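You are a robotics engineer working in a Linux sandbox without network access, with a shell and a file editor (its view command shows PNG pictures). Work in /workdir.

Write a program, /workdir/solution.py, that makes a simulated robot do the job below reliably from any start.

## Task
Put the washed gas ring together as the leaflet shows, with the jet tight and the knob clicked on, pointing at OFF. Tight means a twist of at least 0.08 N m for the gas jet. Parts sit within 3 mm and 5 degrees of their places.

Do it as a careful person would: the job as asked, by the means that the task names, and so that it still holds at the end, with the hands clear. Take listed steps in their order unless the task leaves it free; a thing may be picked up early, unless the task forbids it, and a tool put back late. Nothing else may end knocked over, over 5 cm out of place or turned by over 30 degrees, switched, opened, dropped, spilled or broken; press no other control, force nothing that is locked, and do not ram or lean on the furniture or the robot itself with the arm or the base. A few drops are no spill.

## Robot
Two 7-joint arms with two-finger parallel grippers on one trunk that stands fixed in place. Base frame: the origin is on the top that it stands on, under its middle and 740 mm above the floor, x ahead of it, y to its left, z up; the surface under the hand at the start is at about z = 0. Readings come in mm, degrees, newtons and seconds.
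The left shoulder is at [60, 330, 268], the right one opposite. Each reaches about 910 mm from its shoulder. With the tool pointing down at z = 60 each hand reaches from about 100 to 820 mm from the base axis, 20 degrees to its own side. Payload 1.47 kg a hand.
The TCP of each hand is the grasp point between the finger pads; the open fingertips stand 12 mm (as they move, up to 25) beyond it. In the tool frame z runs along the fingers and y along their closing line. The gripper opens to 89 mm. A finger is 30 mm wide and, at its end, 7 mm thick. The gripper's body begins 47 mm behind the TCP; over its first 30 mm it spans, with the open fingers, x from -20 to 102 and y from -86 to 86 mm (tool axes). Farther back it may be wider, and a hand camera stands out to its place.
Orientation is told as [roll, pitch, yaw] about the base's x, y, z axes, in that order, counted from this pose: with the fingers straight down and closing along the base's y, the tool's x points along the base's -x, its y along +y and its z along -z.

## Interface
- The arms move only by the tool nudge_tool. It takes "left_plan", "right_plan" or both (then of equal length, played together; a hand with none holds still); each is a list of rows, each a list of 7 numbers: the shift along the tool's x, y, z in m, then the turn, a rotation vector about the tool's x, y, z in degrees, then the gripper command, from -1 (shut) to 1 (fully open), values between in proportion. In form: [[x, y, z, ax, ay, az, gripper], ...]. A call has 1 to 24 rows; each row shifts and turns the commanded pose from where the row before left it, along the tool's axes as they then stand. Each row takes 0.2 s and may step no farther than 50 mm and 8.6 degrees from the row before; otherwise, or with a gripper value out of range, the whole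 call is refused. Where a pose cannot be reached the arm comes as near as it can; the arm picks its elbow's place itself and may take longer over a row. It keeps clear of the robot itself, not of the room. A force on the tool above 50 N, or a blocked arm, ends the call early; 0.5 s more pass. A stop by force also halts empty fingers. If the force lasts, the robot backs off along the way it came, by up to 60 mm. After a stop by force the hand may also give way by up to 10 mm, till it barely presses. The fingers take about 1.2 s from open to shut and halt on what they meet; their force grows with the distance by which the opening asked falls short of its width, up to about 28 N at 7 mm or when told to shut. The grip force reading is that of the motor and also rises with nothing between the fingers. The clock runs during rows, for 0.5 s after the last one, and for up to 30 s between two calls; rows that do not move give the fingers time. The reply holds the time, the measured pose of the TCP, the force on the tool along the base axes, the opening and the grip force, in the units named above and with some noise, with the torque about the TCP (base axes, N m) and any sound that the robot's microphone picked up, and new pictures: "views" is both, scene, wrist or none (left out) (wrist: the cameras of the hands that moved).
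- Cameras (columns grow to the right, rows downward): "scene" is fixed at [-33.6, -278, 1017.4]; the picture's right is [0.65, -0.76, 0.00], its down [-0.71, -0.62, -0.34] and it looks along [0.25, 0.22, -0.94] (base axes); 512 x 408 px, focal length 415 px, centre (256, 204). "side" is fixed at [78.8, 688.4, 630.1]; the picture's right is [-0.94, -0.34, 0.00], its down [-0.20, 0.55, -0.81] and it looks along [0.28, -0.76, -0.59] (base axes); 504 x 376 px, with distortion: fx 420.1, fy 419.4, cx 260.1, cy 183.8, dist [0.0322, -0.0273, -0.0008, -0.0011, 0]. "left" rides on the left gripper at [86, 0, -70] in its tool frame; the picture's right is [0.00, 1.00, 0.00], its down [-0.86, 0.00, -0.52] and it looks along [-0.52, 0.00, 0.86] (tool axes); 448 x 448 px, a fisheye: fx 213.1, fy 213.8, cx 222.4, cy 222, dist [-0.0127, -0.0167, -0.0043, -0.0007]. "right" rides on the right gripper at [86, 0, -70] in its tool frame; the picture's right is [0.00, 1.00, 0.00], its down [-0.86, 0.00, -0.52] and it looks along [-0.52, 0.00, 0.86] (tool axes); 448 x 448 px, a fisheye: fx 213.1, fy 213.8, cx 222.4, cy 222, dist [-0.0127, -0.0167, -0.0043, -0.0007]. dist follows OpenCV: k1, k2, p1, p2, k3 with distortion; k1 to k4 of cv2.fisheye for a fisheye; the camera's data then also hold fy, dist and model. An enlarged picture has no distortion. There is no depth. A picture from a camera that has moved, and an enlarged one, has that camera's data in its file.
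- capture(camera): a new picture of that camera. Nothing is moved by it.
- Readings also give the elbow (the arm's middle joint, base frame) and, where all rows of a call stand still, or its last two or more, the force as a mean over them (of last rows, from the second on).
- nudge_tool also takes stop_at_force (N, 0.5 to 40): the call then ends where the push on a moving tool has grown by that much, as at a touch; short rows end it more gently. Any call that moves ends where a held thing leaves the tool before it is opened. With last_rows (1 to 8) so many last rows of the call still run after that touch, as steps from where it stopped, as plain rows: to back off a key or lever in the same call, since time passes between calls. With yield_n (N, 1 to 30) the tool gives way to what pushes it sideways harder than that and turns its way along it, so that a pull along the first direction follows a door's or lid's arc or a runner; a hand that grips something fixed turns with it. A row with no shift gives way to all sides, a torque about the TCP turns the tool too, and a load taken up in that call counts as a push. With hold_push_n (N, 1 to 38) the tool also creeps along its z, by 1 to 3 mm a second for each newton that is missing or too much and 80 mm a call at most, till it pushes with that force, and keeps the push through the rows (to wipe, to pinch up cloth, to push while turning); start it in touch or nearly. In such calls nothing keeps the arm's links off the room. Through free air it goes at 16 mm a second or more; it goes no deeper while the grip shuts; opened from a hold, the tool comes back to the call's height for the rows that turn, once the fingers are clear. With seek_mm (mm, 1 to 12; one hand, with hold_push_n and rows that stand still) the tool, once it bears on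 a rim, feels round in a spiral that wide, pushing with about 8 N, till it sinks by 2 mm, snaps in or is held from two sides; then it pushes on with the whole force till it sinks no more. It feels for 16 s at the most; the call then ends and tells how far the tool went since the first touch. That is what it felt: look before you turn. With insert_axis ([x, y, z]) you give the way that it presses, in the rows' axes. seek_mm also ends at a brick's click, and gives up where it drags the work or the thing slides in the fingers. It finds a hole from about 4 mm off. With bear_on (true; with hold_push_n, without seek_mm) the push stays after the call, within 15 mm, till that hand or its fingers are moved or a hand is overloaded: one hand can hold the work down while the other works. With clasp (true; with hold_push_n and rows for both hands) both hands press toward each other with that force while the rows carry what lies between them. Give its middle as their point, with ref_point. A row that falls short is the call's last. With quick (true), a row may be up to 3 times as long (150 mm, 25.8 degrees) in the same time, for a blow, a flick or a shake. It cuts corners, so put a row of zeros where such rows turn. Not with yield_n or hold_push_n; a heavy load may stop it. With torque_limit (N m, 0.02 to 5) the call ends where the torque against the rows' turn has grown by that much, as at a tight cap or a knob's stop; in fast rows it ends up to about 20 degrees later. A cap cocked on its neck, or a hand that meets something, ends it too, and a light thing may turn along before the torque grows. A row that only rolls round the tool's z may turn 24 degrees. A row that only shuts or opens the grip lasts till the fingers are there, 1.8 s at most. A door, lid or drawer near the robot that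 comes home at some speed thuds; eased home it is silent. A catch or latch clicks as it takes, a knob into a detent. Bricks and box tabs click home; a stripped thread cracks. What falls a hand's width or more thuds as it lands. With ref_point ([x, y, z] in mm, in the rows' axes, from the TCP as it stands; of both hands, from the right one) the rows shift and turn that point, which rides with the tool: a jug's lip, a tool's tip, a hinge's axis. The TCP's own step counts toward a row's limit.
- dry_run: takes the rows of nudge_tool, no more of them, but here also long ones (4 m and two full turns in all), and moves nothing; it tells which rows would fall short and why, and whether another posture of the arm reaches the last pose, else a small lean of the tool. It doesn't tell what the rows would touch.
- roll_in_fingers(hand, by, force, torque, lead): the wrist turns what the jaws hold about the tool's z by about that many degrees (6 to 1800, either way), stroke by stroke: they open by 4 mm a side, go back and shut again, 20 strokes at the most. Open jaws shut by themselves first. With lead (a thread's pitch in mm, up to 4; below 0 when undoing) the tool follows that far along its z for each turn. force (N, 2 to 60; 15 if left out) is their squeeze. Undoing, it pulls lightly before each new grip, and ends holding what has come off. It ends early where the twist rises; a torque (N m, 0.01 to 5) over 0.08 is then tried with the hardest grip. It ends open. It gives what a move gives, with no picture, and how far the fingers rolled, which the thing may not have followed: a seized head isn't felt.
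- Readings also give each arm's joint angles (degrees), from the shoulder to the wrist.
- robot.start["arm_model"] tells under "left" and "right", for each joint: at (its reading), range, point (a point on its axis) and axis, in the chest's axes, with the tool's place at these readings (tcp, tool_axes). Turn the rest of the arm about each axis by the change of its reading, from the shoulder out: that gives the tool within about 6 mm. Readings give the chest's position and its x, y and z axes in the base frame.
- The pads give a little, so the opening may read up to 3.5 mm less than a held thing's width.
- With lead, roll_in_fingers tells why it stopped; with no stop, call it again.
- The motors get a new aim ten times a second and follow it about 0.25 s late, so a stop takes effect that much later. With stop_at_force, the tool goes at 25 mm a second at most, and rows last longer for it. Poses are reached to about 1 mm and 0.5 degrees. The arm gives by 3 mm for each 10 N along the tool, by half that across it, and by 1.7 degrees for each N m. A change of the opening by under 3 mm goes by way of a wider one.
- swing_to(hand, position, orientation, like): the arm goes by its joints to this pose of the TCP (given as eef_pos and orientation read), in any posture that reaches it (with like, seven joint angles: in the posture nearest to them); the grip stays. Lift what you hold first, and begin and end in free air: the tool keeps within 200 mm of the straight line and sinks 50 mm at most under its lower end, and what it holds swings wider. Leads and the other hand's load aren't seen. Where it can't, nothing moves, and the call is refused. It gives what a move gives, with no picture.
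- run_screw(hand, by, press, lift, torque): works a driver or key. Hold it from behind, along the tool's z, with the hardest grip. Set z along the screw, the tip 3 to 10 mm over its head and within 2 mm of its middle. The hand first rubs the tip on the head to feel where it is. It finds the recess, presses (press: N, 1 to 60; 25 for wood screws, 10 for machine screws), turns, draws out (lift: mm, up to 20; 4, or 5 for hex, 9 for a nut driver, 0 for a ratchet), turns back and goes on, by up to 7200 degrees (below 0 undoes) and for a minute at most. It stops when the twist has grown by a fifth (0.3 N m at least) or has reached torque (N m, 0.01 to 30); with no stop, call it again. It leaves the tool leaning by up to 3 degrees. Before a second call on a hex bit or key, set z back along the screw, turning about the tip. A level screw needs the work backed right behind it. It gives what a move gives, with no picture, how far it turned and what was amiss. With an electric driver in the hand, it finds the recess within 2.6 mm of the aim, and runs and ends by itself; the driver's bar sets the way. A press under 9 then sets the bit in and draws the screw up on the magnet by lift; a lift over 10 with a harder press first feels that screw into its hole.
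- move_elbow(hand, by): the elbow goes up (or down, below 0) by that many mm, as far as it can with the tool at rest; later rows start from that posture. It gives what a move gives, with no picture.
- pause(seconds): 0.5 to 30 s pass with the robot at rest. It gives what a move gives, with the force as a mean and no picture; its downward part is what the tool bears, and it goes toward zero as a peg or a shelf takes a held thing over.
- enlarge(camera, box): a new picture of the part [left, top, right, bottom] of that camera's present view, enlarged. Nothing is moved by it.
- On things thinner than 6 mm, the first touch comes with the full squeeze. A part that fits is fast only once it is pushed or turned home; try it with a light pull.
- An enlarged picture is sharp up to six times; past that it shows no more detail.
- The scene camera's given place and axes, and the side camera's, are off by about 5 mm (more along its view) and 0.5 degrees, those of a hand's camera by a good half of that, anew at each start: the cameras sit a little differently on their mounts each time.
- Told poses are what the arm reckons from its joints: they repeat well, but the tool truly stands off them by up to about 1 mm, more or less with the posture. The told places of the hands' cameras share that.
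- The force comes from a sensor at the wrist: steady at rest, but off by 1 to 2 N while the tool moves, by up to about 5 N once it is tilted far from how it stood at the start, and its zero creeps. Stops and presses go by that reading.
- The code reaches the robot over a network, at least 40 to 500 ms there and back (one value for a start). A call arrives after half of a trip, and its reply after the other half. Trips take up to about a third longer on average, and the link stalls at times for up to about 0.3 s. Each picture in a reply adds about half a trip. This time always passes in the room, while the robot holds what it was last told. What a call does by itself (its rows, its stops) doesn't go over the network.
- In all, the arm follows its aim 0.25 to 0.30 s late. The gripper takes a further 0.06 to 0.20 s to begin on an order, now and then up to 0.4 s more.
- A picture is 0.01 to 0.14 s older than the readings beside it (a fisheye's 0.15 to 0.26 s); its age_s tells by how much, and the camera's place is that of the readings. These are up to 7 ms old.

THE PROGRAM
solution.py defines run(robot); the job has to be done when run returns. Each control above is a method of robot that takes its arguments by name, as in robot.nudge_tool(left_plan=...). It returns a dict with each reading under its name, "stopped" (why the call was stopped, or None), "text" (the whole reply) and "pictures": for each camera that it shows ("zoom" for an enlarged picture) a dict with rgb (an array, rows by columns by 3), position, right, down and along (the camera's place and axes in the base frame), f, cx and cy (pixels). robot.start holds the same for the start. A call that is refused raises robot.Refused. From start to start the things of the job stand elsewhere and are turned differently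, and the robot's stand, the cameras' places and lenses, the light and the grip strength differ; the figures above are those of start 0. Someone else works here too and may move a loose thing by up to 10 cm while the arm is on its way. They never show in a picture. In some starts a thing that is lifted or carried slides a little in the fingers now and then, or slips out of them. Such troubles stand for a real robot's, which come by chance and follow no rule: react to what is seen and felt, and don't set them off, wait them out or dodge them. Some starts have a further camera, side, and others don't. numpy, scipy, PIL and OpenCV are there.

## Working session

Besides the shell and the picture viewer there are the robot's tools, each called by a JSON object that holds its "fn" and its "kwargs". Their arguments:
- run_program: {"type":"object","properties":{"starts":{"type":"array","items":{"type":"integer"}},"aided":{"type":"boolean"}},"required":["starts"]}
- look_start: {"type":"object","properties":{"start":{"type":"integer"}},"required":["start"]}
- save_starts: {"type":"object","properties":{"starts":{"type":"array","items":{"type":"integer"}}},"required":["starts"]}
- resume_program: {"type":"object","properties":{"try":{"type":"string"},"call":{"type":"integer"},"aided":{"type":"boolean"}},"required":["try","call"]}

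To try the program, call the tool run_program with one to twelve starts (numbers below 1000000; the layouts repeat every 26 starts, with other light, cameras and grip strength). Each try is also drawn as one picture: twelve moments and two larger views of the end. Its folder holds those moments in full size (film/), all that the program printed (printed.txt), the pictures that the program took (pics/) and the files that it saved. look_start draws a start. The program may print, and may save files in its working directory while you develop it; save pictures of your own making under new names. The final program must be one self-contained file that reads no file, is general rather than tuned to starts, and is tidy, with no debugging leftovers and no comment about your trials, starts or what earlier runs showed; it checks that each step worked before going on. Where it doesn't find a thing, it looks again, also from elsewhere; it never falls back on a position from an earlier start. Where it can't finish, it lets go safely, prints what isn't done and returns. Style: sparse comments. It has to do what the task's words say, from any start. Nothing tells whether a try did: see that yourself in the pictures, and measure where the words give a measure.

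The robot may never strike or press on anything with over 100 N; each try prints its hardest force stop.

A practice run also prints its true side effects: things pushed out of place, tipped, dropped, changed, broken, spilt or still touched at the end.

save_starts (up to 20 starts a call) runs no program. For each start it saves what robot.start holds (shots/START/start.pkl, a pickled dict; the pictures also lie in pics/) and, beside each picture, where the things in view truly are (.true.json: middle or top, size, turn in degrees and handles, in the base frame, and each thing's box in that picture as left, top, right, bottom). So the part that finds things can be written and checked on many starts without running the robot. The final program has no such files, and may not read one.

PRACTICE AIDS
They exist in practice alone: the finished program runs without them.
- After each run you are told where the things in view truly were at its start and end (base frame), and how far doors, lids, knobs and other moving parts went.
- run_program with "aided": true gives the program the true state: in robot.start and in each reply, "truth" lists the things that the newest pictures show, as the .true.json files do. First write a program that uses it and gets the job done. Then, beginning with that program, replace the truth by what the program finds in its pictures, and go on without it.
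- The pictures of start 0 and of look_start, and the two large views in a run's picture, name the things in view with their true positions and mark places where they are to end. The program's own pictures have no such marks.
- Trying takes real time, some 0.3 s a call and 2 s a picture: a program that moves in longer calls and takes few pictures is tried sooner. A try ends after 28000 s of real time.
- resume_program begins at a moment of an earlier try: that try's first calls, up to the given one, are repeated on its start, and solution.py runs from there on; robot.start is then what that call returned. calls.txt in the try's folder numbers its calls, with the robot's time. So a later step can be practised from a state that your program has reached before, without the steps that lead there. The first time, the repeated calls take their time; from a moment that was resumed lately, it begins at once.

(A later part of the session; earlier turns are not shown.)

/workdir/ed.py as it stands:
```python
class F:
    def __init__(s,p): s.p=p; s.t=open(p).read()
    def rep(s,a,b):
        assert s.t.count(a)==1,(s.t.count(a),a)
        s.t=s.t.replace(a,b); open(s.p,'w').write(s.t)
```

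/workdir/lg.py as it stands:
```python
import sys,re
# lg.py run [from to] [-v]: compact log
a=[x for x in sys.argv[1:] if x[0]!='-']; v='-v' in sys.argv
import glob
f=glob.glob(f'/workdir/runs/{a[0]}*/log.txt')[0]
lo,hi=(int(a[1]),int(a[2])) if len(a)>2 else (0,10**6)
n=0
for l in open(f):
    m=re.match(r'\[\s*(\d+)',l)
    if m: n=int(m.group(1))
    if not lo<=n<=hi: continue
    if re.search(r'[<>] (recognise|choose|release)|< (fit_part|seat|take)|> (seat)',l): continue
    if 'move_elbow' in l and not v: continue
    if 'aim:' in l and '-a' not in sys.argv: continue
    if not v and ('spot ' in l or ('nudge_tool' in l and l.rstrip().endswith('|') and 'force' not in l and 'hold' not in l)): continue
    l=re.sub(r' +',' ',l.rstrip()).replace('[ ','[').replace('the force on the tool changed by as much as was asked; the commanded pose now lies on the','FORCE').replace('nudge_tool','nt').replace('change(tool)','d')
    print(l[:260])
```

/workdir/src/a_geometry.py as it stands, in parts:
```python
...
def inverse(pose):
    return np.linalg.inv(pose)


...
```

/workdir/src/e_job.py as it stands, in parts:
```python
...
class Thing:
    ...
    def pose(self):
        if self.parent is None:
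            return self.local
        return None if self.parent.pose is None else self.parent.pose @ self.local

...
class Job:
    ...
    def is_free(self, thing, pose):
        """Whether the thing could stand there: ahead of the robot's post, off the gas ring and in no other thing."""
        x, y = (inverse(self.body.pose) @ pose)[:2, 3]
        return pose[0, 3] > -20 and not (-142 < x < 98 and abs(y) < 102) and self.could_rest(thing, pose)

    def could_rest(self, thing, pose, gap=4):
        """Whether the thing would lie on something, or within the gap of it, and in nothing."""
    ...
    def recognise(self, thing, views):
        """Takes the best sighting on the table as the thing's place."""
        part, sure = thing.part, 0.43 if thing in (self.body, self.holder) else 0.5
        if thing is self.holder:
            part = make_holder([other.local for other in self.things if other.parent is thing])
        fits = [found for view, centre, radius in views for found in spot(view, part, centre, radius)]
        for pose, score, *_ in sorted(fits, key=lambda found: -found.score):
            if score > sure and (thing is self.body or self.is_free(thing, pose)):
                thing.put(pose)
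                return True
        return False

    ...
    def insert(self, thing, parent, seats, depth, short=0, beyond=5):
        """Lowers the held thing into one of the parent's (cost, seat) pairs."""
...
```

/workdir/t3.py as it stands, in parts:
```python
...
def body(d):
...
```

```bash
cd /workdir; cat src/d_arm.py; cat build.sh; cat r.py; cat z_debug.py
```

```text
# ---------------------------------------------------------------- the arms

FULL_OPENING = 89.0
PARKING = {"left": (410, 40), "right": (390, -95)}
POSTURE = [0, -30, 0, 100, 0, 80, 0]


def tip_depth(opening):
    """How far the fingertips stand beyond the TCP."""
    return np.sqrt(55 ** 2 - ((opening - 18) / 2) ** 2) - 30


@lru_cache(256)
def hand_shape(opening, with_camera=False):
    hand, half, tip = Shape("hand"), opening / 2, tip_depth(opening)
    for side in (np.eye(4), turn(z=180)):
        hand.box((-15.5, half, tip - 40), (15.5, half + 6.5, tip), side, 15)
        hand.box((-9, half, tip - 40), (9, half + 13, tip - 8), side, 15)
        hand.box((-15, half, -50), (15, half + 22, tip - 38), side, 15)
        hand.box((-14, half, -80), (14, 54 + 0.38 * opening, tip - 52), side, 15)
    hand.box((-28, -52, -85), (28, 52, -47), step=20).box((-38, -52, -260), (38, 52, -85), step=20)
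    if with_camera:
        hand.box((-57, -18, -260), (0, 18, -84), step=20).box((0, -20, -260), (112, 20, -66), step=20)
        hand.box((-70, -70, -300), (70, 70, -200), step=35)
    return hand


def clearance(hand, tools, points):
    """The least distance, up to 20, between the points and the hand at any of these poses; below 0 inside it."""
    least = 20.0
    for tool in tools:
        local = carry(inverse(tool), points)
        local = local[np.all((local > hand.hull.min(0) - least) & (local < hand.hull.max(0) + least), 1)]
        for into, low, high in hand.boxes:
            beyond = np.abs(carry(into, local) - (low + high) / 2) - (high - low) / 2
            beyond = beyond[np.all(beyond < least, 1)]
            distance = np.linalg.norm(np.maximum(beyond, 0), axis=1) + np.minimum(beyond.max(1), 0)
            least = distance.min(initial=least)
        if least < 0:
            break
    return least


def enlarged(robot, camera, whole, points):
    """The enlarged picture of a camera that takes in the points; `whole` is that camera's full view."""
    pixels = whole.project(points)
    low, high = pixels.min(0), pixels.max(0)
    if whole.model == "fisheye":
        low, high = np.clip(low, 65, 380), np.clip(high, 65, 380)
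    half = np.maximum((high - low) / 2, whole.size / 12)
    middle = np.clip((low + high) / 2, half, whole.size - half)
    box = np.r_[np.maximum(middle - half, 0), np.minimum(middle + half, whole.size)]
    return robot.enlarge(camera=camera, box=[int(v) for v in box])["pictures"]["zoom"]


class Arm:
    def __init__(self, robot, side, readings):
        self.robot, self.side, self.readings = robot, side, readings
        model = robot.start["arm_model"][side]
        chest = np.array(robot.start["chest axes"]).T
        self.shoulder = np.array(robot.start["chest position"]) + chest @ model["point"][0]
        self.wrist_sense = np.sign(np.dot(model["axis"][6], model["tool_axes"][2]))
        self.camera = View(robot.start["pictures"][side])
        self.lens = inverse(self.pose) @ self.camera.pose
        self.calibrated = self.parked = False
        self.asked, self.heard = FULL_OPENING, []
        self.aim, self.doubt = self.pose, np.eye(6) * 0.01

    def read(self, name):
        return np.array(self.readings[f"{self.side}_{name}"], float)

    @property
    def pose(self):
        pose = shift(*self.read("eef_pos"))
        pose[:3, :3] = Rotation.from_euler("xyz", self.read("orientation"), degrees=True).as_matrix()
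        return pose @ DOWN

    @property
    def width(self):
        return float(self.read("grip_width"))

    @property
    def wound(self):
        """How far the wrist is turned; it can't pass through 0 or 360."""
        return 180 - self.wrist_sense * self.read("joint angles")[6]

    def polar(self, pose):
        """Radius, heading and height about the arm's base, then wrist turn (0 to 360), pitch and roll."""
        out = pose[:3, 3] - self.shoulder
        roll, pitch, yaw = Rotation.from_matrix((pose @ DOWN)[:3, :3]).as_euler("xyz", degrees=True)
        return np.array([np.hypot(*out[:2]), bearing(out), pose[2, 3], (yaw - bearing(out)) % 360, pitch, roll])

    def unpolar(self, values):
        radius, heading, z, wrist, pitch, roll = values
        place = shift(*self.shoulder[:2], z) @ turn(z=heading) @ shift(radius)
        return place @ turn(z=wrist) @ turn(y=pitch) @ turn(x=roll) @ DOWN

    def strain(self, pose):
        """A rough cost of holding this pose; infinite where the arm can't, or only with its elbow hanging low."""
        span = np.linalg.norm(carry(pose, [0, 0, -247]) - self.shoulder)
        wound = abs(self.polar(pose)[3] - 180)
        outward, sideways = (turn(z=-self.polar(pose)[1]) @ pose)[:2, 2]
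        if not 178 < span < 715 or wound > 172 or outward > 0.75:
            return np.inf
        leaning = sideways ** 2 + max(0, outward) ** 2
        return max(0, 250 - span) / 20 + max(0, span - 640) / 20 + max(0, wound - 140) / 10 + 6 * leaning

    def effort(self, pose):
        return self.strain(pose) + abs(self.polar(pose)[3] - self.wound) / 200

    def ends(self, goal):
        here, there = self.polar(self.aim), self.polar(goal)
        here[3] = self.wound + wrap(here[3] - self.wound)
        return here, there

    def low_route(self, goal, load, obstacles):
        """Poses on which the hand and its load (points about the TCP) just clear what lies under them."""
        here, there = self.ends(goal)
        n = int(max(apart(self.aim, goal) / 25, np.abs(there - here)[3:].max() / 15, 1))
        way = np.linspace(here, there, n + 1)
        ground = np.zeros((500, 500), np.float32)
        np.maximum.at(ground, tuple((obstacles[:, :2] // 5).astype(int).T), obstacles[:, 2])
        ground = cv2.dilate(np.roll(ground, 250, (0, 1)), cv2.getStructuringElement(cv2.MORPH_ELLIPSE, (7, 7)))
        moving = np.r_[load, hand_shape(self.width, True).hull]
        for values in way:
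            points = carry(self.unpolar(values), moving)
            values[2] += 13 + (ground[tuple((points[:, :2] // 5).astype(int).T + 250)] - points[:, 2]).max()
        way[:, 2] = maximum_filter1d(way[:, 2], 3)
        way[-1, 2] = max(way[-1, 2], there[2])
        return [*map(self.unpolar, way), goal]

    def route(self, goal, height):
        """Poses that lead up, round the arm's base with the wrist within its range, and down to the goal."""
        here, there = self.ends(goal)
        if np.all(np.abs(there - here)[[0, 1, 3]] < (25, 4, 12)):
            return [goal]
        ends = [np.r_[end[:2], max(end[2], height, 280 * self.parked), end[3:]] for end in (here, there)]
        lifts = [np.r_[end[:2], min(end[2] + 50, top[2]), end[3:]] for end, top in zip((here, there), ends)]
        for end in ends:  # well within reach, and ahead of the robot's post and other arm
            end[0] = np.clip(end[0], 200, 620)
            end[1] = max(end[1], -78) if self.side == "left" else min(end[1], 78)
        n = int(np.ceil(np.max(np.abs(ends[1] - ends[0])[[1, 3]] / (25, 60)) + 1e-6))
        way = [lifts[0], *(ends[0] + (ends[1] - ends[0]) * k / n for k in range(n + 1)), lifts[1]]
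        return [*map(self.unpolar, way), goal]

    def rows(self, poses, step=45.0, angle=8.0):
        rows, here = [], self.aim
        command = float(np.clip(2 * self.asked / FULL_OPENING - 1, -1, 1))
        for goal in poses:
            change = untwist(inverse(here) @ goal)
            n = int(np.ceil(max(np.linalg.norm(change[:3]) / step, np.linalg.norm(change[3:]) / angle, 1e-6)))
            for k in range(n):
                along = carry(turn(*-change[3:] * k / n), change[:3] / n)
                rows.append([*map(float, along / 1000), *map(float, change[3:] / n), command])
            here = goal
        return rows

    def can_follow(self, poses):
        some = [poses[k] for k in np.unique(np.linspace(0, len(poses) - 1, 24).round().astype(int))]
        reply = self.robot.dry_run(**{f"{self.side}_plan": self.rows(some, 1e4, 1e4)})
        return "short" not in reply["text"]

    def note(self, reply, slack=None):
        """Takes in a reply. Rows go on from the commanded pose, which is not told, so a Kalman filter follows it."""
        self.readings.update(reply)
        self.heard += re.findall(r"heard: (.*)", reply["text"])
        miss = np.r_[self.pose[:3, 3] - self.aim[:3, 3], untwist(self.pose @ inverse(self.aim))[3:]]
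        lever = np.eye(6)
        lever[:3, 3:] = np.radians(np.cross(self.pose[:3, 3], np.eye(3)))
        doubt = lever @ self.doubt @ lever.T + np.diag([0.08] * 3 + [0.01] * 3) ** 2
        if slack is not None:
            doubt[:3, :3] += slack
        noise = np.diag([0.35] * 3 + [0.25] * 3) ** 2
        if miss @ np.linalg.solve(doubt + noise, miss) > 40:
            doubt += np.eye(6) * 1e4
        gain = doubt @ inverse(doubt + noise)
        step = gain @ miss
        self.aim = shift(*self.aim[:3, 3] + step[:3]) @ turn(*step[3:]) @ shift(*-self.aim[:3, 3]) @ self.aim
        self.doubt = inverse(lever) @ (doubt - gain @ doubt) @ inverse(lever).T
        return reply["stopped"]

    def play(self, rows, **options):
        """Runs the rows and tells why they were stopped, if they were."""
        for first in range(0, len(rows), 24):
            reply = self.robot.nudge_tool(**{f"{self.side}_plan": rows[first:first + 24]}, **options)
            way = -self.aim[:3, 3]
            for row in rows[first:first + 24]:
                self.aim = self.aim @ twist(np.multiply(row[:6], [1000] * 3 + [1] * 3))
            way += self.aim[:3, 3]
            slack = np.eye(3) * 100 if "hold_push_n" in options else np.outer(way, way) * bool(reply["stopped"])
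            if self.note(reply, slack) or "out of reach" in reply["text"]:
                return reply["stopped"]
        return None

    def still(self, count=1):
        return self.rows([self.aim]) * count

    def follow(self, poses, step=45.0, **options):
        for way in (poses, poses[-1:]):
            stopped = self.play(self.rows(way, step) + self.still(), **options)
            miss = untwist(inverse(self.pose) @ poses[-1])
            distance, angle = np.linalg.norm(miss.reshape(2, 3), axis=1)
            if stopped:
                raise Trouble(f"the {self.side} arm was stopped ({stopped})")
            if distance < 2.5 and angle < 2:
                return
            if distance > 15:
                break
        raise OutOfReach(f"the {self.side} arm cannot reach its aim")

    def swing(self, goal):
        """Goes by the joints, and into the arm's usual posture."""
        roll_pitch_yaw = Rotation.from_matrix((goal @ DOWN)[:3, :3]).as_euler("xyz", degrees=True)
        try:
            reply = self.robot.swing_to(hand=self.side, position=goal[:3, 3].tolist(),
                                        orientation=roll_pitch_yaw.tolist(), like=POSTURE)
        except self.robot.Refused:
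            raise OutOfReach(f"the {self.side} arm cannot reach its aim") from None
        self.aim, self.doubt = goal, np.eye(6) * 0.01
        if self.note(reply, np.eye(3)):
            raise Trouble(f"the {self.side} arm was stopped ({reply['stopped']})")

    def travel(self, goal, height, way=None):
        """Goes this way or over the height; failing that, with the arm eased, and failing that, by the joints."""
        way, self.parked = way or self.route(goal, height), False
        with suppress(OutOfReach):
            return self.follow(way)
        self.ease()
        if self.can_follow(way := self.route(goal, height)):
            with suppress(OutOfReach):
                return self.follow(way)
        self.follow([shift(z=max(height + 60 - self.aim[2, 3], 0)) @ self.aim])
        self.swing(shift(z=max(height + 60 - goal[2, 3], 0)) @ goal)
        self.follow([goal])

    def feel(self, goal, force, step=4.0):
        """Goes to the goal slowly and tells whether it touched something on the way."""
        return self.play(self.rows([goal], step), stop_at_force=force)

    def push(self, force, **options):
        """Bears straight down with this force."""
        axis = [float(v) for v in -self.aim[2, :3]]
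        return self.play(self.still(8), hold_push_n=force, insert_axis=axis, **options)

    def rise(self, by, step=45.0):
        return self.play(self.rows([shift(z=by) @ self.aim], step))

    def grip(self, opening):
        self.asked = float(np.clip(opening, 0, FULL_OPENING))
        self.play(self.still())

    def ease(self):
        """Gives the arm its usual posture: the wrist bent the right way, and the elbow high."""
        roll, bend = self.read("joint angles")[4:6]
        if abs(roll) > 90 or bend < 0:
            self.rise(max(250 - self.aim[2, 3], 0))
            with suppress(OutOfReach):
                self.swing(self.unpolar([330, np.clip(self.polar(self.aim)[1], -60, 60), 330, 180, 0, 0]))
        self.note(self.robot.move_elbow(hand=self.side, by=300))

    def look(self, points):
        """An enlarged view of the points from the hand's camera."""
        self.camera.pose = self.pose @ self.lens
        picture = enlarged(self.robot, self.side, self.camera, points)
        return View(picture, self.camera.pose, [(hand_shape(self.width), self.pose)])

    def park(self):
        """Takes the hand out of the scene camera's way and the other arm's."""
        if not self.parked:
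            self.ease()
            self.travel(self.unpolar([*PARKING[self.side], 340, np.clip(self.wound, 40, 320), 0, 0]), 280)
            self.parked = True
#!/bin/bash
# build.sh [extra files]: debug build;  build.sh final: clean build
cd /workdir
if [ "$1" = final ]; then cat src/*.py > solution.py; else cat src/*.py "$@" z_debug.py > solution.py; fi
python3 -m py_compile solution.py && wc -l solution.py
RESUME="/workdir/runs/041_start1119/state10_473.pkl"
def EXPERIMENT(job):
    for arm in job.arms:
        arm.aim, arm.doubt = arm.pose, np.eye(6)
    job.arm.parked = False
    spare = [t for t in job.things if t.part is SUPPORT and t not in job.done]
    thing = max(spare, key=lambda t: job.arms[0].polar(t.pose)[0])
    thing.put(twist([346.93, -110.49, 117.99, 0.27, 0.78, -45.08])); thing.drop()
    try:
        for step in LEAFLET[10:]:
            job.fit_part(step)
    except Hopeless as e:
        print("FAILED", e)


# ================= DEBUG (not part of the final program)
import time as _time, traceback as _tb, pickle as _pickle
np.set_printoptions(suppress=True, precision=2, linewidth=200)
_LOG = []
_TRUTH = []
_N = [0]
_J = [None]


def _log(*a):
    t = _J[0].arms[0].readings.get("t", 0) if _J[0] else 0
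    with open("log.txt", "a") as f:
        print(f"[{_N[0]:3d} {t:6.1f}]", *a, file=f)


class _Robot:
    def __init__(self, robot):
        self._r, self.start, self.Refused = robot, robot.start, robot.Refused

    def __getattr__(self, name):
        def call(**k):
            r = getattr(self._r, name)(**k)
            _N[0] += 1
            for t in r.get('truth') or []:
                _TRUTH.append((_N[0], t))
            opts = {a: b for a, b in k.items() if "plan" not in a}
            side = "left" if "left_plan" in k or k.get("hand") == "left" else "right"
            if name == "dry_run":
                if "short" in r["text"]:
                    _log("   dry_run", side, r["text"][:230].replace("\n", " "))
            elif name not in ("enlarge", "capture"):
                extra = [l for l in r["text"].split("\n") if not re.match(r"(left_|right_|chest|t:|left joints|right joints)", l)]
                _log("  ", name, side[0], len(k.get(side + "_plan", [])), opts or "", np.array(r[side + "_eef_pos"]), np.array(r[side + "_orientation"]), "F", np.array(r[side + "_contact_force"]),
                     "T", np.array(r[side + "_wrist_torque"]), "w", r[side + "_grip_width"], "E", int(r[side + "_elbow"][2]), "|", " ".join(extra)[:400])
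            return r
        return call


def _overlay(view, shape, pose, name):
    im = cv2.resize((255 * (view.rgb / 255) ** 0.7).astype(np.uint8), None, fx=1.5, fy=1.5, interpolation=cv2.INTER_CUBIC)
    pass
    for u in view.edges(shape, pose)[1]:
        cv2.circle(im, tuple(np.round(((u + .5) * 1.5 - .5) * 8).astype(int)), 7, (0, 255, 0), -1, cv2.LINE_AA, 3)
    cv2.imwrite(name, im[:, :, ::-1], [cv2.IMWRITE_JPEG_QUALITY, 88])


_fit0 = fit


def fit(views, shape, pose, freedom, reach=3.0):
    import sys
    f = _fit0(views, shape, pose, freedom, reach)
    who = sys._getframe(1).f_code.co_name
    if who not in ("spot", "settle", "<listcomp>", "<genexpr>", "calibrate") and not (who == "inspect_load" and (sys._getframe(1).f_locals["drop"] or sys._getframe(1).f_locals["swing"])):
        j = _J[0]
        rel = untwist(inverse(j.body.pose) @ f.pose) if j.body.pose is not None else ""
        _log(f" FIT {who} {shape.name} score {f.score:.2f} n {sum(len(m.weights) for m in f.matches)} change(tool)", (lambda d: np.r_[j.arm.pose[:3, :3].T @ (f.pose[:3, 3] - pose[:3, 3]), j.arm.pose[:3, :3].T @ pose[:3, :3] @ d[3:]])(untwist(inverse(pose) @ f.pose)), "in body", rel)
        tag = f"f{_N[0]:03d}_{who}_{shape.name.split()[-1]}"
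        _overlay(views[0], shape, f.pose, tag + ".jpg")
        v = views[0]
        _pickle.dump(dict(rgb=v.rgb.astype(np.float16), pose=v.pose, focal=v.focal, centre=v.centre, tool=j.arm.pose, width=j.arm.width, start=pose, end=f.pose, name=shape.name, body=j.body.pose,
                          hiding=[(s.name, p) for s, p in v.hiding]), open(tag + ".pkl", "wb"))
    return f


def _wrap(cls, name):
    old = getattr(cls, name)

    def new(self, *a, **k):
        def show(x):
            if isinstance(x, Thing):
                return x.part.name + ("" if x.pose is None else str(untwist(x.pose)))
            if isinstance(x, Step):
                return x.part.name
            if isinstance(x, Arm):
                return x.side
            if isinstance(x, np.ndarray) and x.shape == (4, 4):
                return str(untwist(x))
            if isinstance(x, list) and x and isinstance(x[0], Thing):
                return str([t.part.name for t in x])
            if isinstance(x, (bool, type(None), float, int)) or isinstance(x, np.ndarray) and x.size < 4:
                return str(x)
            return "."
        _log(">", name, *map(show, a))
        try:
            r = old(self, *a, **k)
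        except Trouble as e:
            _log("! TROUBLE in", name, e)
            raise
        _log("<", name, *[show(x) for x in a if isinstance(x, Thing)], "=", show(r))
        return r
    setattr(cls, name, new)


for _n in "search rake calibrate take finish lower release tighten click_on fit_part choose recognise hand_views back_off set_down bring_out insert is_seated leave trace make_out".split():
    if hasattr(Job, _n):
        _wrap(Job, _n)
_wrap(Arm, 'swing')
_spot0 = spot


def spot(view, part, centre, radius, *a, **k):
    fits = _spot0(view, part, centre, radius, *a, **k)
    good = [f for f in fits if f.score > 0.28]
    if good:
        _log("   spot", part.name, [(round(float(f.score), 2), untwist(f.pose)[[0, 1, 2, 5]].round().tolist()) for f in good])
    return fits


_note0 = Arm.note


def _note(self, reply, slack=None):
    before = self.aim
    r = _note0(self, reply, slack)
    _log("      aim: step", untwist(self.aim)[:3] - untwist(before)[:3], "miss", self.pose[:3, 3] - self.aim[:3, 3], untwist(self.pose @ inverse(self.aim))[3:])
    return r


Arm.note = _note
_init0 = Job.__init__


def _init(self, robot):
    _init0(self, robot)
    _J[0] = self


Job.__init__ = _init
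_work0 = Job.work


def _work(self):
    try:
        if "ONLY" in globals():
            self.take_stock()
            for step in LEAFLET:
                if step.part.name.split()[-1] in ONLY:
                    try:
                        self.fit_part(step)
                    except Hopeless as e:
                        print("FAILED", step.part.name, e)
                        _log("FAILED", step.part.name, e)
                        self.leave()
            return
        _work0(self)
    except Exception:
        _log(_tb.format_exc())
        raise


Job.work = _work
_run0 = run


def run(robot):
    try:
        _run0(_Robot(robot))
    except Exception:
        _log(_tb.format_exc())
        print(_tb.format_exc()[-200:])


def _save(job, index):
    parents = {id(t): ("t", i) for i, t in enumerate(job.things)}
    parents.update({id(a): ("a", i) for i, a in enumerate(job.arms)})
    arms = [{k: (v.__dict__ if k == "camera" else v) for k, v in a.__dict__.items() if k not in ("robot", "readings")} for a in job.arms]
    things = [(t.local, parents.get(id(t.parent)), t.lost, t.grip and tuple(t.grip)) for t in job.things]
    _pickle.dump(dict(arms=arms, things=things, index=index, arm=job.arms.index(job.arm), n=_N[0], done=[job.things.index(t) for t in job.done],
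                      extra={k: v for k, v in job.__dict__.items() if k in ("bare", "tried", "scene_fix")}), open(f"state{index:02d}_{_N[0]}.pkl", "wb"))


def _load(robot, path):
    d = _pickle.load(open(path, "rb"))
    class R:
        start = _pickle.load(open("/workdir/shots/16/start.pkl", "rb"))
    job, readings = Job(R), dict(robot.start)
    job.robot = robot
    job.__dict__.update(d["extra"])
    for a, state in zip(job.arms, d["arms"]):
        a.__dict__.update(state); a.robot, a.readings = robot, readings
        a.camera = View.__new__(View); a.camera.__dict__.update(state["camera"])
    job.arm = job.arms[d["arm"]]
    for t, (local, p, lost, grip) in zip(job.things, d["things"]):
        t.local, t.lost, t.grip, t.parent = local, lost, grip and Grip(*grip), p and (job.things if p[0] == "t" else job.arms)[p[1]]
    job.done = [job.things[i] for i in d["done"]]
    _J[0], _N[0] = job, d["n"]
    return job, d["index"]


_fit_part0 = Job.fit_part


def _fit_part(self, step):
    _save(self, len(self.done))
    return _fit_part0(self, step)


Job.fit_part = _fit_part
if "RESUME" in globals():
    def _run0(robot):
        job, index = _load(robot, RESUME)
        if "EXPERIMENT" in globals():
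            return EXPERIMENT(job)
        try:
            for step in LEAFLET[index:globals().get("UNTIL", 99)]:
                job.fit_part(step)
        except (Trouble, Hopeless) as e:
            print("Stopped", e)
        job.leave()


_settle0 = settle


def settle(views, part, guesses):
    r = _settle0(views, part, guesses)
    _log("      settle", [(round(tilt(p)), carry(p, part.middle).round().tolist()) for p in r[:3]])
    return r


_survey0 = Job.survey


def _survey(self, thing, centre, radius):
    n0 = _N[0]; t0 = _time.time()
    views, guesses = _survey0(self, thing, centre, radius)
    truth = list({tuple(t["centre"]): t for n, t in _TRUTH if n > n0 and t["name"] == thing.part.name}.values())
    _log("SURVEY", thing.part.name, np.array(centre), radius, len(views), f"{_time.time() - t0:.0f}s", "best", [(round(float(e), 1), carry(g, thing.part.middle).round().tolist()) for e, g in guesses[:2]], "truth", [(t["centre"], t.get("tilt", 0)) for t in truth if t["centre"][2] < 90 or t.get("tilt", 0) > 6 or len(truth) < 2])
    data = [dict(rgb=v.rgb.astype(np.float16), pose=v.pose, focal=v.focal, centre=v.centre, hiding=[(s.name, p) for s, p in v.hiding], width=89) for v in views]
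    _pickle.dump(dict(name=thing.part.name, centre=centre, radius=radius, views=data, truth=truth, guesses=guesses, body=self.body.pose), open(f"survey{_N[0]:03d}.pkl", "wb"))
    return views, guesses


Job.survey = _survey
_take0 = Job.take


def _take(self, thing, ways):
    r = _take0(self, thing, ways)
    if r:
        _log("   TOOK", thing.part.name, "w", thing.grip.width, "z", thing.grip.z, "tool tilt", round(tilt(self.arm.pose @ DOWN)), "part tilt", round(tilt(thing.pose)))
    return r


Job.take = _take
if "DROPS" in globals():
    import random as _random
    _bring0 = Job.bring
    _dropped = []

    def _bring(self, thing, goal):
        import sys
        arm, rng = self.arm, _random.Random(int(goal[0, 3] * 1000))
        if thing in _dropped or rng.random() > DROPS.get(thing.part.name.split()[-1], 0):
            return _bring0(self, thing, goal)
        _dropped.append(thing)
        rows = arm.rows(arm.low_route(goal, carry(thing.local, thing.part.hull), self.terrain(thing)))
        cut = max(rng.randrange(len(rows) // 3, len(rows)) - 2, 0)
        arm.asked = arm.width + 5
        arm.play([r if i < cut else r[:6] + [2 * arm.asked / 89 - 1] for i, r in enumerate(rows)][:cut + 4])
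        arm.play(arm.still(2))
        arm.rise(30)
        arm.grip(0)
        raise Trouble("DROPPED ON PURPOSE")

    Job.bring = _bring


_inspect0 = Job.inspect_load


def _inspect(self, thing):
    before = thing.pose
    r = _inspect0(self, thing)
    d = inverse(before) @ thing.pose
    if np.linalg.norm(d[:3, 3]) > 1.5 or tilt(d) > 2 or not r:
        _log("   SLID", thing.part.name, thing.pose[:3, 3] - before[:3, 3], round(tilt(d)), r)
    return r


Job.inspect_load = _inspect
```

```bash
cd /workdir; ls runs/048_start352 runs/048_start352/film | head -80; python3 lg.py 048_start352 30 80 | head -150
```

```text
runs/048_start352:
calls.txt
f034_sight_dish.jpg
f034_sight_dish.pkl
f037_sight_dish.jpg
f037_sight_dish.pkl
f042_inspect_load_dish.jpg
f042_inspect_load_dish.pkl
f046_sight_body.jpg
f046_sight_body.pkl
f047_inspect_load_dish.jpg
f047_inspect_load_dish.pkl
f053_is_seated_dish.jpg
f053_is_seated_dish.pkl
f057_sight_jet.jpg
f057_sight_jet.pkl
f060_sight_jet.jpg
f060_sight_jet.pkl
film
film.png
log.txt
pics
printed.txt
solution.py
state00_29.pkl
state01_53.pkl
survey178.pkl
survey188.pkl
survey192.pkl
survey202.pkl
survey211.pkl
survey220.pkl
survey234.pkl
survey240.pkl
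survey278.pkl
survey295.pkl
survey304.pkl
survey314.pkl
survey323.pkl
survey330.pkl
survey341.pkl
survey348.pkl
survey357.pkl
survey367.pkl
survey380.pkl
survey393.pkl
survey403.pkl
survey413.pkl

runs/048_start352/film:
00_0s.png
01_24s.png
02_85s.png
03_112s.png
04_159s.png
05_202s.png
06_273s.png
07_346s.png
08_491s.png
09_612s.png
10_804s.png
11_850s.png
[30 84.8] > take spill dish[395.28 230.86 0. 0. 0. 0.01] .
[34 96.3] FIT sight spill dish score 0.78 n 387 d [-2.2 3.4 0.38 -0. -0. -0. ] in body [30.49 257.26 -1.31 -0. 0. -0.12]
[34 96.3] FIT sight spill dish score 0.78 n 387 d [-0.94 4.29 -1.87 0. 0. 0. ] in body [30.54 257.3 -1.38 0. -0. -0.12]
[34 96.3] FIT sight spill dish score 0.43 n 390 d [0.62 3.14 -0.85 -0. 0. 0.01] in body [29.97 252.89 1.95 -0. 0. -0.13]
[34 96.3] FIT sight spill dish score 0.78 n 387 d [-1.08 -0.58 1.5 -0. 0. -0. ] in body [30.46 257.24 -1.29 -0. 0. -0.12]
[36 96.3] nt r 3 {'stop_at_force': 10} [317.4 211.3 52. ] [-16. 0. 104.9] F [-0.2 -0.4 -0.4] T [0.06 -0.04 0.01] w 20.1 E 474 |
[37 99.7] FIT sight spill dish score 0.71 n 376 d [-0.68 -0.55 1.05 0. -0. -0.01] in body [30.35 257.03 -0.85 -0. -0. -0.11]
[37 99.7] FIT sight spill dish score 0.71 n 376 d [0.96 0.6 -1.33 0. -0. -0. ] in body [30.38 257.05 -0.89 -0. -0. -0.12]
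[37 99.7] FIT sight spill dish score 0.44 n 380 d [-0.46 1.8 -0.23 0. -0. -0.01] in body [26.58 254.1 1.73 -0. -0. -0.11]
[39 101.4] nt r 9 {'stop_at_force': 8} [323.5 212.3 30.7] [-15.9 0.1 104.9] F [-0.2 -0.4 -0.2] T [0.07 -0.04 0.02] w 20.1 E 464 |
[42 106.8] FIT inspect_load spill dish score 0.58 n 339 d [-0.86 -0.05 -0.35 -0.31 -0.61 0.17] in body [29.06 256.43 9.61 0.48 0.65 -0.21]
[42 106.8] TOOK spill dish w 6 z 7 tool tilt 16 part tilt 0
[42 106.8] > insert spill dish[390.73 231.4 8.54 -0.19 0.09 -0.07] gas ring body[361.74 -25.15 0. 0. 0. 0.13] . 6 0 5
[46 111.8] FIT sight gas ring body score 0.72 n 418 d [-0.14 0.08 -0.08 0. -0.01 -0.02] in body [-0.13 0.11 0.06 -0. -0. 0.02]
[46 111.8] FIT sight gas ring body score 0.72 n 416 d [1.25 0.5 -2.19 0. -0. -0.01] in body [-0.1 0.15 -0.03 -0. -0. 0.01]
[46 111.8] FIT sight gas ring body score 0.72 n 418 d [-1.54 -0.35 2.03 0. -0.01 -0.03] in body [-0.15 0.08 0.14 -0. -0. 0.03]
[47 111.8] FIT inspect_load spill dish score 0.66 n 342 d [0.03 0.15 0.28 -0.31 -0.02 -0.01] in body [-0.16 -0.4 75.43 -0.15 0.42 -0.21]
[49 114.5] nt r 3 {'stop_at_force': 8} [294.1 -44.4 98.4] [-16.3 0. 104.9] F [-0.7 0. -1.5] T [-0.02 -0.02 0. ] w 5.4 E 563 |
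[50 115.9] nt r 14 {'stop_at_force': 8} [294.4 -43.8 89. ] [-16.4 0. 104.9] F [-0.7 -0.9 0.8] T [-0.01 0.02 0. ] w 5.4 E 564 | stopped in row 14 (right hand): FORCE row's line, as far along as the tool got
[50 119.5] < insert spill dish[362.08 -24.51 57.57 0. -0.16 -0.06] gas ring body[361.62 -24.99 0. -0. -0. 0.15] = None
[50 119.5] > finish spill dish[362.08 -24.51 57.57 0. -0.16 -0.06] spill dish
[52 122.3] > is_seated spill dish[361.18 -25.31 57.47 0. -0.16 -0.06] spill dish
[53 122.3] FIT is_seated spill dish score 0.76 n 352 d [-0.37 0.35 0.86 -0.06 0.08 -0.02] in body [-0.18 0.34 57.08 -0.09 0.03 -0.06]
[53 122.3] < is_seated spill dish[361.62 -24.99 58. -0. -0. 0.09] = .
[53 122.3] < finish spill dish[361.62 -24.99 58. -0. -0. 0.09] = None
[53 122.3] > fit_part gas jet
[53 122.3] > search .
[53 122.3] < search = None
[54 123.8] > take gas jet[55.78 94.1 0. 0. 0. -0. ] .
[57 127.7] FIT sight gas jet score 0.81 n 126 d [-1.52 2.48 0.11 0. -0. 0. ] in body [-308.09 118.52 -0.12 0. 0. -0.15]
[57 127.7] FIT sight gas jet score 0.80 n 126 d [-0.84 2.51 -1. 0. 0. 0. ] in body [-308.59 118.8 -1. 0. 0. -0.15]
[57 127.7] FIT sight gas jet score 0.78 n 126 d [-2.14 2.45 1.17 0. 0. -0. ] in body [-307.54 118.21 0.83 0. 0. -0.15]
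[57 127.7] FIT sight gas jet score 0.81 n 126 d [-0.31 -0.11 0.21 0. -0. 0. ] in body [-308.14 118.55 -0.21 0. 0. -0.15]
[59 127.7] nt r 3 {'stop_at_force': 10} [53.4 92.8 48.1] [0. 0.1 149.9] F [-0.3 -0.3 0.2] T [0.05 -0.04 0.01] w 34.0 E 544 |
[60 131.1] FIT sight gas jet score 0.22 n 127 d [-0.48 -3.55 -0.45 -0. -0. -0. ] in body [-306.65 121.79 0.45 0. 0. -0.15]
[60 131.1] FIT sight gas jet score 0.21 n 127 d [0.14 -0.99 0.42 0. -0. 0. ] in body [-308.83 120.12 -2.42 0. 0. -0.15]
[60 131.1] FIT sight gas jet score 0.23 n 127 d [0.68 -0.32 0.08 -0. -0. -0. ] in body [-305.85 117.56 1.93 0. 0. -0.15]
[60 131.1] ! TROUBLE in take the gas jet is not where it was
[60 131.1] > back_off gas jet[53.29 92.68 -0. 0. -0. -0. ] False
[62 133.8] < back_off gas jet[53.29 92.68 -0. 0. -0. -0. ] = None
[62 133.8] > search ['gas jet']
[62 133.8] > hand_views [53.29 92.68]
[65 138.6] < hand_views = .
[75 150.9] > hand_views [61.62 -354.99]
[79 159.1] < hand_views = .
[79 159.1] > hand_views [241.62 -354.99]
```

```bash
cd /workdir; grep -h "spot " runs/048_start352/log.txt | head -30; echo; python3 - <<'E'
import re,glob,ast,collections
rows=[]
for f in glob.glob('runs/0[3-4]*_start*/log.txt'):
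    for l in open(f):
        m=re.match(r"\[.*?\]\s+spot (.*?) (\[\(.*)",l)
        if m:
            for s,p in ast.literal_eval(m.group(2)):
                if p[0]<-10 and s>0.4: rows.append((f.split('/')[1],m.group(1),s,p))
for r in rows: print(r)
E
```

```text
[  6   13.0]    spot gas ring body [(0.64, [366.0, -16.0, 0.0, -0.0])]
[ 29   60.8]    spot draining holder [(0.47, [269.0, -336.0, 0.0, 3.0])]
[ 29   60.8]    spot draining holder [(0.49, [269.0, -336.0, 0.0, 3.0])]
[ 29   60.8]    spot spill dish [(0.81, [395.0, 231.0, 0.0, 0.0])]
[ 29   60.8]    spot gas jet [(0.84, [56.0, 94.0, 0.0, -0.0])]
[ 29   60.8]    spot gas jet [(0.75, [56.0, 94.0, 0.0, -0.0])]
[ 29   60.8]    spot gas jet [(0.38, [492.0, -89.0, 0.0, 0.0])]
[ 29   60.8]    spot gas jet [(0.39, [491.0, -89.0, 0.0, -0.0])]
[ 29   60.8]    spot mixing tube [(0.72, [161.0, -67.0, 0.0, 0.0])]
[ 29   60.8]    spot mixing tube [(0.73, [161.0, -67.0, 0.0, 0.0]), (0.37, [309.0, 41.0, 0.0, 0.0]), (0.4, [311.0, -95.0, 0.0, 0.0])]
[ 29   60.8]    spot mixing tube [(0.37, [279.0, 399.0, 0.0, -0.0])]
[ 29   60.8]    spot mixing tube [(0.39, [446.0, -97.0, 0.0, 0.0]), (0.37, [311.0, -95.0, 0.0, 0.0])]
[ 29   60.8]    spot mixing tube [(0.4, [446.0, -96.0, 0.0, 0.0]), (0.3, [380.0, -212.0, 0.0, 0.0]), (0.38, [310.0, 41.0, 0.0, -0.0])]
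[ 29   60.8]    spot mixing tube [(0.36, [279.0, 399.0, 0.0, -0.0]), (0.35, [308.0, 40.0, 0.0, 0.0]), (0.37, [447.0, 39.0, 0.0, 0.0])]
[ 29   60.8]    spot burner head [(0.72, [382.0, -208.0, 0.0, 0.0])]
[ 29   60.8]    spot burner head [(0.72, [382.0, -208.0, 0.0, 0.0])]
[ 29   60.8]    spot flame ring [(0.79, [218.0, 163.0, 0.0, 0.0])]
[ 29   60.8]    spot flame ring [(0.79, [218.0, 163.0, 0.0, 0.0])]
[ 29   60.8]    spot flame ring [(0.78, [218.0, 163.0, 0.0, 0.0])]
[ 29   60.8]    spot ring cover [(0.75, [228.0, -209.0, 0.0, 0.0])]
[ 29   60.8]    spot ring cover [(0.76, [228.0, -209.0, 0.0, 0.0])]
[ 29   60.8]    spot ring cover [(0.73, [228.0, -209.0, 0.0, 0.0]), (0.35, [382.0, -207.0, 0.0, 0.0])]
[ 29   60.8]    spot ring cover [(0.34, [382.0, -208.0, 0.0, 0.0])]
[ 29   60.8]    spot inner crown [(0.53, [99.0, -20.0, 0.0, 0.0])]
[ 29   60.8]    spot flame cap [(0.84, [48.0, -223.0, 0.0, -0.0])]
[ 29   60.8]    spot flame cap [(0.86, [48.0, -223.0, 0.0, -0.0])]
[ 29   60.8]    spot flame cap [(0.37, [511.0, -149.0, 0.0, -0.0])]
[ 29   60.8]    spot flame cap [(0.34, [515.0, -150.0, 0.0, -0.0]), (0.32, [529.0, 14.0, 0.0, -0.0]), (0.3, [600.0, -37.0, 0.0, 0.0])]
[ 29   60.8]    spot gas knob [(0.65, [135.0, 48.0, 0.0, 158.0])]
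[ 29   60.8]    spot gas knob [(0.69, [135.0, 47.0, 0.0, 157.0])]

('048_start360', 'flame cap', 0.43, [-95.0, 36.0, 0.0, -0.0])
('044_start300', 'flame cap', 0.45, [-101.0, -30.0, 0.0, -0.0])
('044_start300', 'flame cap', 0.42, [-93.0, -11.0, 0.0, -0.0])
('032_start170', 'flame cap', 0.53, [-79.0, -9.0, 0.0, 0.0])
('046_start330', 'flame cap', 0.42, [-55.0, -64.0, 0.0, -0.0])
('034_start1104', 'flame cap', 0.41, [-94.0, 4.0, 0.0, 0.0])
('048_start352', 'gas jet', 0.7, [-28.0, 97.0, 0.0, 0.0])
('048_start352', 'gas jet', 0.91, [-25.0, 99.0, 0.0, 0.0])
('048_start352', 'gas jet', 0.84, [-25.0, 99.0, 0.0, 0.0])
('048_start352', 'gas jet', 0.7, [-28.0, 96.0, 0.0, 0.0])
('048_start352', 'gas jet', 0.68, [-28.0, 97.0, 0.0, 0.0])
('048_start352', 'gas jet', 0.89, [-25.0, 99.0, 0.0, 0.0])
('048_start352', 'gas jet', 0.44, [-25.0, 94.0, 0.0, -0.0])
('048_start352', 'gas jet', 0.71, [-28.0, 97.0, 0.0, -0.0])
('030_start151', 'flame cap', 0.41, [-89.0, -1.0, -0.0, -0.0])
('034_start1106', 'flame cap', 0.45, [-96.0, 23.0, 0.0, -0.0])
```

View /workdir/runs/048_start352/film/11_850s.png

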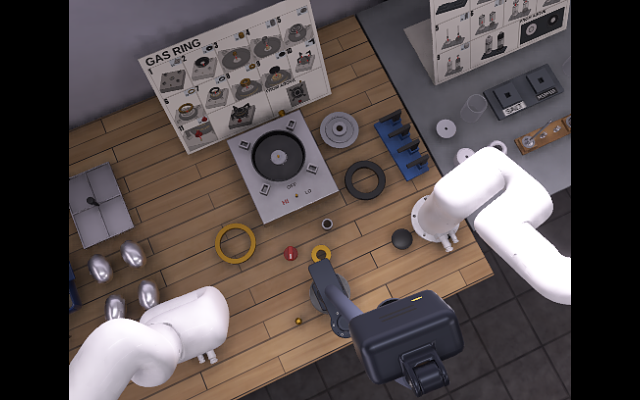

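```bash
cd /workdir; python3 - <<'E'
import sys; sys.path.insert(0,'/workdir')
from ed import F
f=F('src/e_job.py')
f.rep('''        """Whether the thing could stand there: ahead of the robot's post, off the gas ring and in no other thing."""
        x, y = (inverse(self.body.pose) @ pose)[:2, 3]
        return pose[0, 3] > -20 and not (-142 < x < 98 and abs(y) < 102) and self.could_rest(thing, pose)
''','''        """Whether the thing could stand there: on the bench, off the gas ring and in no other thing."""
        x, y = (inverse(self.body.pose) @ pose)[:2, 3]
        return pose[0, 3] > -140 and not (-142 < x < 98 and abs(y) < 102) and self.could_rest(thing, pose)
''')
f.rep('''            if score > sure and (thing is self.body or self.is_free(thing, pose)):
''','''            doubt = 0.13 * (pose[0, 3] < -20)  # the robot's post can pass for a dark part
            if score > sure + doubt and (thing is self.body or self.is_free(thing, pose)):
''')
E
cat > r.py <<'E'
RESUME="/workdir/runs/048_start352/state01_53.pkl"
UNTIL=3
E
./build.sh r.py; sed -n 50,64p runs/048_start352/calls.txt | cut -c1-200
```

```text
1938 solution.py
50 119.5 s nudge_tool
51 120.9 s nudge_tool
52 122.3 s nudge_tool
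53 122.5 s enlarge
54 123.8 s move_elbow
55 124.1 s dry_run
56 127.7 s nudge_tool
57 128.0 s enlarge
58 128.6 s dry_run
59 131.1 s nudge_tool
60 131.3 s enlarge
61 132.7 s nudge_tool
62 133.8 s move_elbow
63 134.0 s dry_run
64 138.6 s nudge_tool
```

{"fn": "resume_program", "kwargs": {"try": "048_start352", "call": 53}}

```text
start 352: the program ran to its end; ended at 327 s after 65 calls; force stops 0; side effects: none; picture: runs/049_start352/film.png
truly, at the start (base frame, mm): spill dish middle [391.0, 231.0, 10.0], turned -94.0 degrees; mixing tube middle [160.0, -68.0, 15.0], turned -53.0 degrees; burner head middle [381.0, -208.0, 12.0], turned -85.0 degrees; flame ring middle [215.0, 163.0, 6.0], turned 156.0 degrees; ring cover middle [227.0, -209.0, 7.0], turned -101.0 degrees; inner crown middle [97.0, -22.0, 8.0], turned 98.0 degrees; flame cap middle [47.0, -226.0, 8.0], turned 120.0 degrees; pot support middle [201.0, -338.0, 47.0], turned -87.0 degrees; pot support middle [247.0, -335.0, 47.0], turned -87.0 degrees; pot support middle [293.0, -333.0, 47.0], turned -87.0 degrees; pot support middle [339.0, -330.0, 47.0], turned -87.0 degrees; gas jet middle [53.0, 93.0, 10.0], turned -125.0 degrees; gas knob middle [133.0, 46.0, 13.0], turned 68.0 degrees; gas ring body middle [352.0, -25.0, 38.0], turned -90.0 degrees; blue draining holder middle [270.0, -337.0, 16.0], turned -87.0 degrees; leaflet middle [584.0, -25.0, 133.0], turned -90.0 degrees
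truly, at the end (base frame, mm): spill dish middle [361.0, -25.0, 68.0], turned -94.0 degrees; mixing tube middle [362.0, -25.0, 79.0], turned -53.0 degrees; burner head middle [381.0, -208.0, 12.0], turned -85.0 degrees; flame ring middle [215.0, 163.0, 6.0], turned 156.0 degrees; ring cover middle [227.0, -209.0, 7.0], turned -101.0 degrees; inner crown middle [97.0, -22.0, 8.0], turned 98.0 degrees; flame cap middle [47.0, -226.0, 8.0], turned 120.0 degrees; pot support middle [201.0, -338.0, 47.0], turned -87.0 degrees; pot support middle [247.0, -335.0, 47.0], turned -87.0 degrees; pot support middle [293.0, -333.0, 47.0], turned -87.0 degrees; pot support middle [339.0, -330.0, 47.0], turned -87.0 degrees; gas jet middle [362.0, -25.0, 74.0], turned 150.0 degrees; gas knob middle [133.0, 46.0, 13.0], turned 68.0 degrees; mill spindle middle [138.0, -647.0, 88.0], turned -90.0 degrees; foil-wrapped potato middle [293.0, 490.0, 24.0], turned 6.0 degrees; blue roasting pan middle [330.0, 715.0, 26.0], turned -90.0 degrees
```

```bash
cd /workdir; python3 lg.py 049_start352 53 130 | grep -v FIT | cut -c1-220 | head -70
```

```text
[53 122.5] > fit_part gas jet
[53 122.5] > search .
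[53 122.5] < search = None
[54 123.7] > take gas jet[55.78 94.1 0. 0. 0. -0. ] .
[59 127.6] nt r 3 {'stop_at_force': 10} [53.4 92.3 48. ] [0. 0.1 150. ] F [-0.2 -0.4 0.4] T [0.06 -0.04 0.01] w 34.0 E 543 |
[60 131.0] ! TROUBLE in take the gas jet is not where it was
[60 131.0] > back_off gas jet[53.55 92.87 0. 0. 0. -0. ] False
[62 133.7] < back_off gas jet[53.55 92.87 0. 0. 0. -0. ] = None
[62 133.7] > search ['gas jet']
[62 133.7] > hand_views [53.55 92.87]
[65 138.4] < hand_views = .
[65 138.4] < search = None
[66 140.0] > take gas jet[-28.41 96.89 0. 0. 0. 0. ] .
[67 140.0] dry_run right right hand would fall short: row 4, 5, 6 (row 4: the arm would meet the robot's body; short by 20.0 mm and 3.0 degrees; no clear posture reaches the last pose from here)
[72 146.3] nt r 3 {'stop_at_force': 10} [-28.1 97.3 48.7] [0.1 -0.1 -75. ] F [-0.1 -0.2 -0.3] T [0.03 -0.03 0. ] w 33.7 E 524 |
[75 151.2] nt r 9 {'stop_at_force': 8} [-28. 97.5 28. ] [0.1 0. -75. ] F [-0.3 0.3 0.1] T [-0.05 -0.05 0. ] w 33.7 E 512 |
[78 156.5] TOOK gas jet w 17.6 z 3 tool tilt 0 part tilt 1
[78 156.5] > insert gas jet[-27.69 96.11 9.02 -0.57 -0.17 -0.03] gas ring body[361.62 -24.99 0. -0. -0. 0.15] . 10 4 5
[85 164.9] nt r 3 {'stop_at_force': 8} [362. -24.4 105.3] [-0.1 0.5 -164.6] F [-0.3 -0.3 -0.3] T [0.05 -0.04 0. ] w 18.0 E 558 |
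[86 166.3] nt r 19 {'stop_at_force': 8} [361.9 -25.2 95.9] [-0.1 0.4 -164.6] F [-0.3 -0.3 0.3] T [0.02 0.01 0.01] w 18.0 E 556 | stopped in row 15 (right hand): FORCE row's line, as far along as the tool got
[86 170.1] < insert gas jet[361.19 -25.27 67.75 -0.12 0.3 -89.64] gas ring body[361.64 -25.28 -0. 0. 0. 0.13] = None
[86 170.1] > finish gas jet[361.19 -25.27 67.75 -0.12 0.3 -89.64] gas jet
[86 170.1] > tighten gas jet[361.19 -25.27 67.75 -0.12 0.3 -89.64]
[87 170.1] roll_in_fingers r 0 {'hand': 'right', 'by': 1800, 'force': 15, 'torque': 0.15, 'lead': 1.0} [361.8 -25. 92.7] [-0.8 0.2 74.5] F [-0.1 -0.3 0.1] T [0.06 -0.02 0. ] w 27.9 E 555 | fingers rolled: 1020.0 strokes:
[88 232.9] roll_in_fingers r 0 {'hand': 'right', 'by': 1800, 'force': 15, 'torque': 0.15, 'lead': 1.0} [360.9 -25.6 90.8] [0.6 0.5 -143. ] F [-0.1 0.3 -0.1] T [-0.05 -0.02 0. ] w 27.2 E 556 | fingers rolled: 425.0 stroke
[88 279.4] < tighten gas jet[361.64 -25.28 66. 0. 0. 0.13] = None
[90 282.3] > is_seated gas jet[361.64 -25.28 66. 0. 0. 0.13] gas jet
[91 282.3] < is_seated gas jet[361.64 -25.28 64. 0. 0. 0.27] = .
[91 282.3] < finish gas jet[361.64 -25.28 64. 0. 0. 0.27] = None
[91 282.3] > fit_part mixing tube
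[91 282.3] > search .
[91 282.3] < search = None
[92 283.8] > take mixing tube[161.06 -66.73 0. 0. 0. 0. ] .
[97 287.1] nt r 3 {'stop_at_force': 10} [159.3 -67.8 58.6] [0. -0.1 -164.8] F [-0.1 0.1 -0.6] T [-0.01 -0.03 0. ] w 44.5 E 557 |
[100 292.1] nt r 11 {'stop_at_force': 8} [159.6 -69. 32.8] [0. -0.2 -164.8] F [0.4 0.2 -0.2] T [-0.02 0.05 0. ] w 44.5 E 562 |
[103 297.9] TOOK mixing tube w 28 z 8 tool tilt 0 part tilt 0
[103 297.9] > insert mixing tube[159.63 -68.63 9.46 0.14 0. -0.02] gas ring body[361.64 -25.28 -0. 0. 0. 0.13] . 19 0 5
[110 304.9] nt r 3 {'stop_at_force': 8} [361.3 -25.3 119. ] [0. -0.2 -164.8] F [-0.4 -0.2 -0.4] T [0.02 -0.07 0. ] w 27.5 E 558 |
[111 306.3] nt r 24 {'stop_at_force': 8} [362.3 -25. 97.1] [0.1 -0.1 -164.8] F [-1.5 -0.6 4.6] T [-0.09 -0.03 0. ] w 27.5 E 556 |
[112 311.9] nt r 3 {'stop_at_force': 8} [362.4 -24.5 97.1] [0. -0.1 -164.8] F [-0.4 0.3 0.5] T [-0.05 -0.02 0. ] w 27.5 E 556 | stopped in row 3 (right hand): FORCE row's line, as far along as the tool got
[112 313.3] < insert mixing tube[362.26 -24.46 63.94 0.22 -0.08 -0.02] gas ring body[361.38 -25.28 -0. 0. 0. 0.08] = None
[112 313.3] > finish mixing tube[362.26 -24.46 63.94 0.22 -0.08 -0.02] mixing tube
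[114 316.4] > is_seated mixing tube[361.86 -25.46 63.94 0.22 -0.08 -0.02] mixing tube
[115 316.4] < is_seated mixing tube[361.38 -25.28 64. 0. 0. 0.06] = .
[115 316.4] < finish mixing tube[361.38 -25.28 64. 0. 0. 0.06] = None
[115 316.4] > leave
[118 326.6] < leave = None
```

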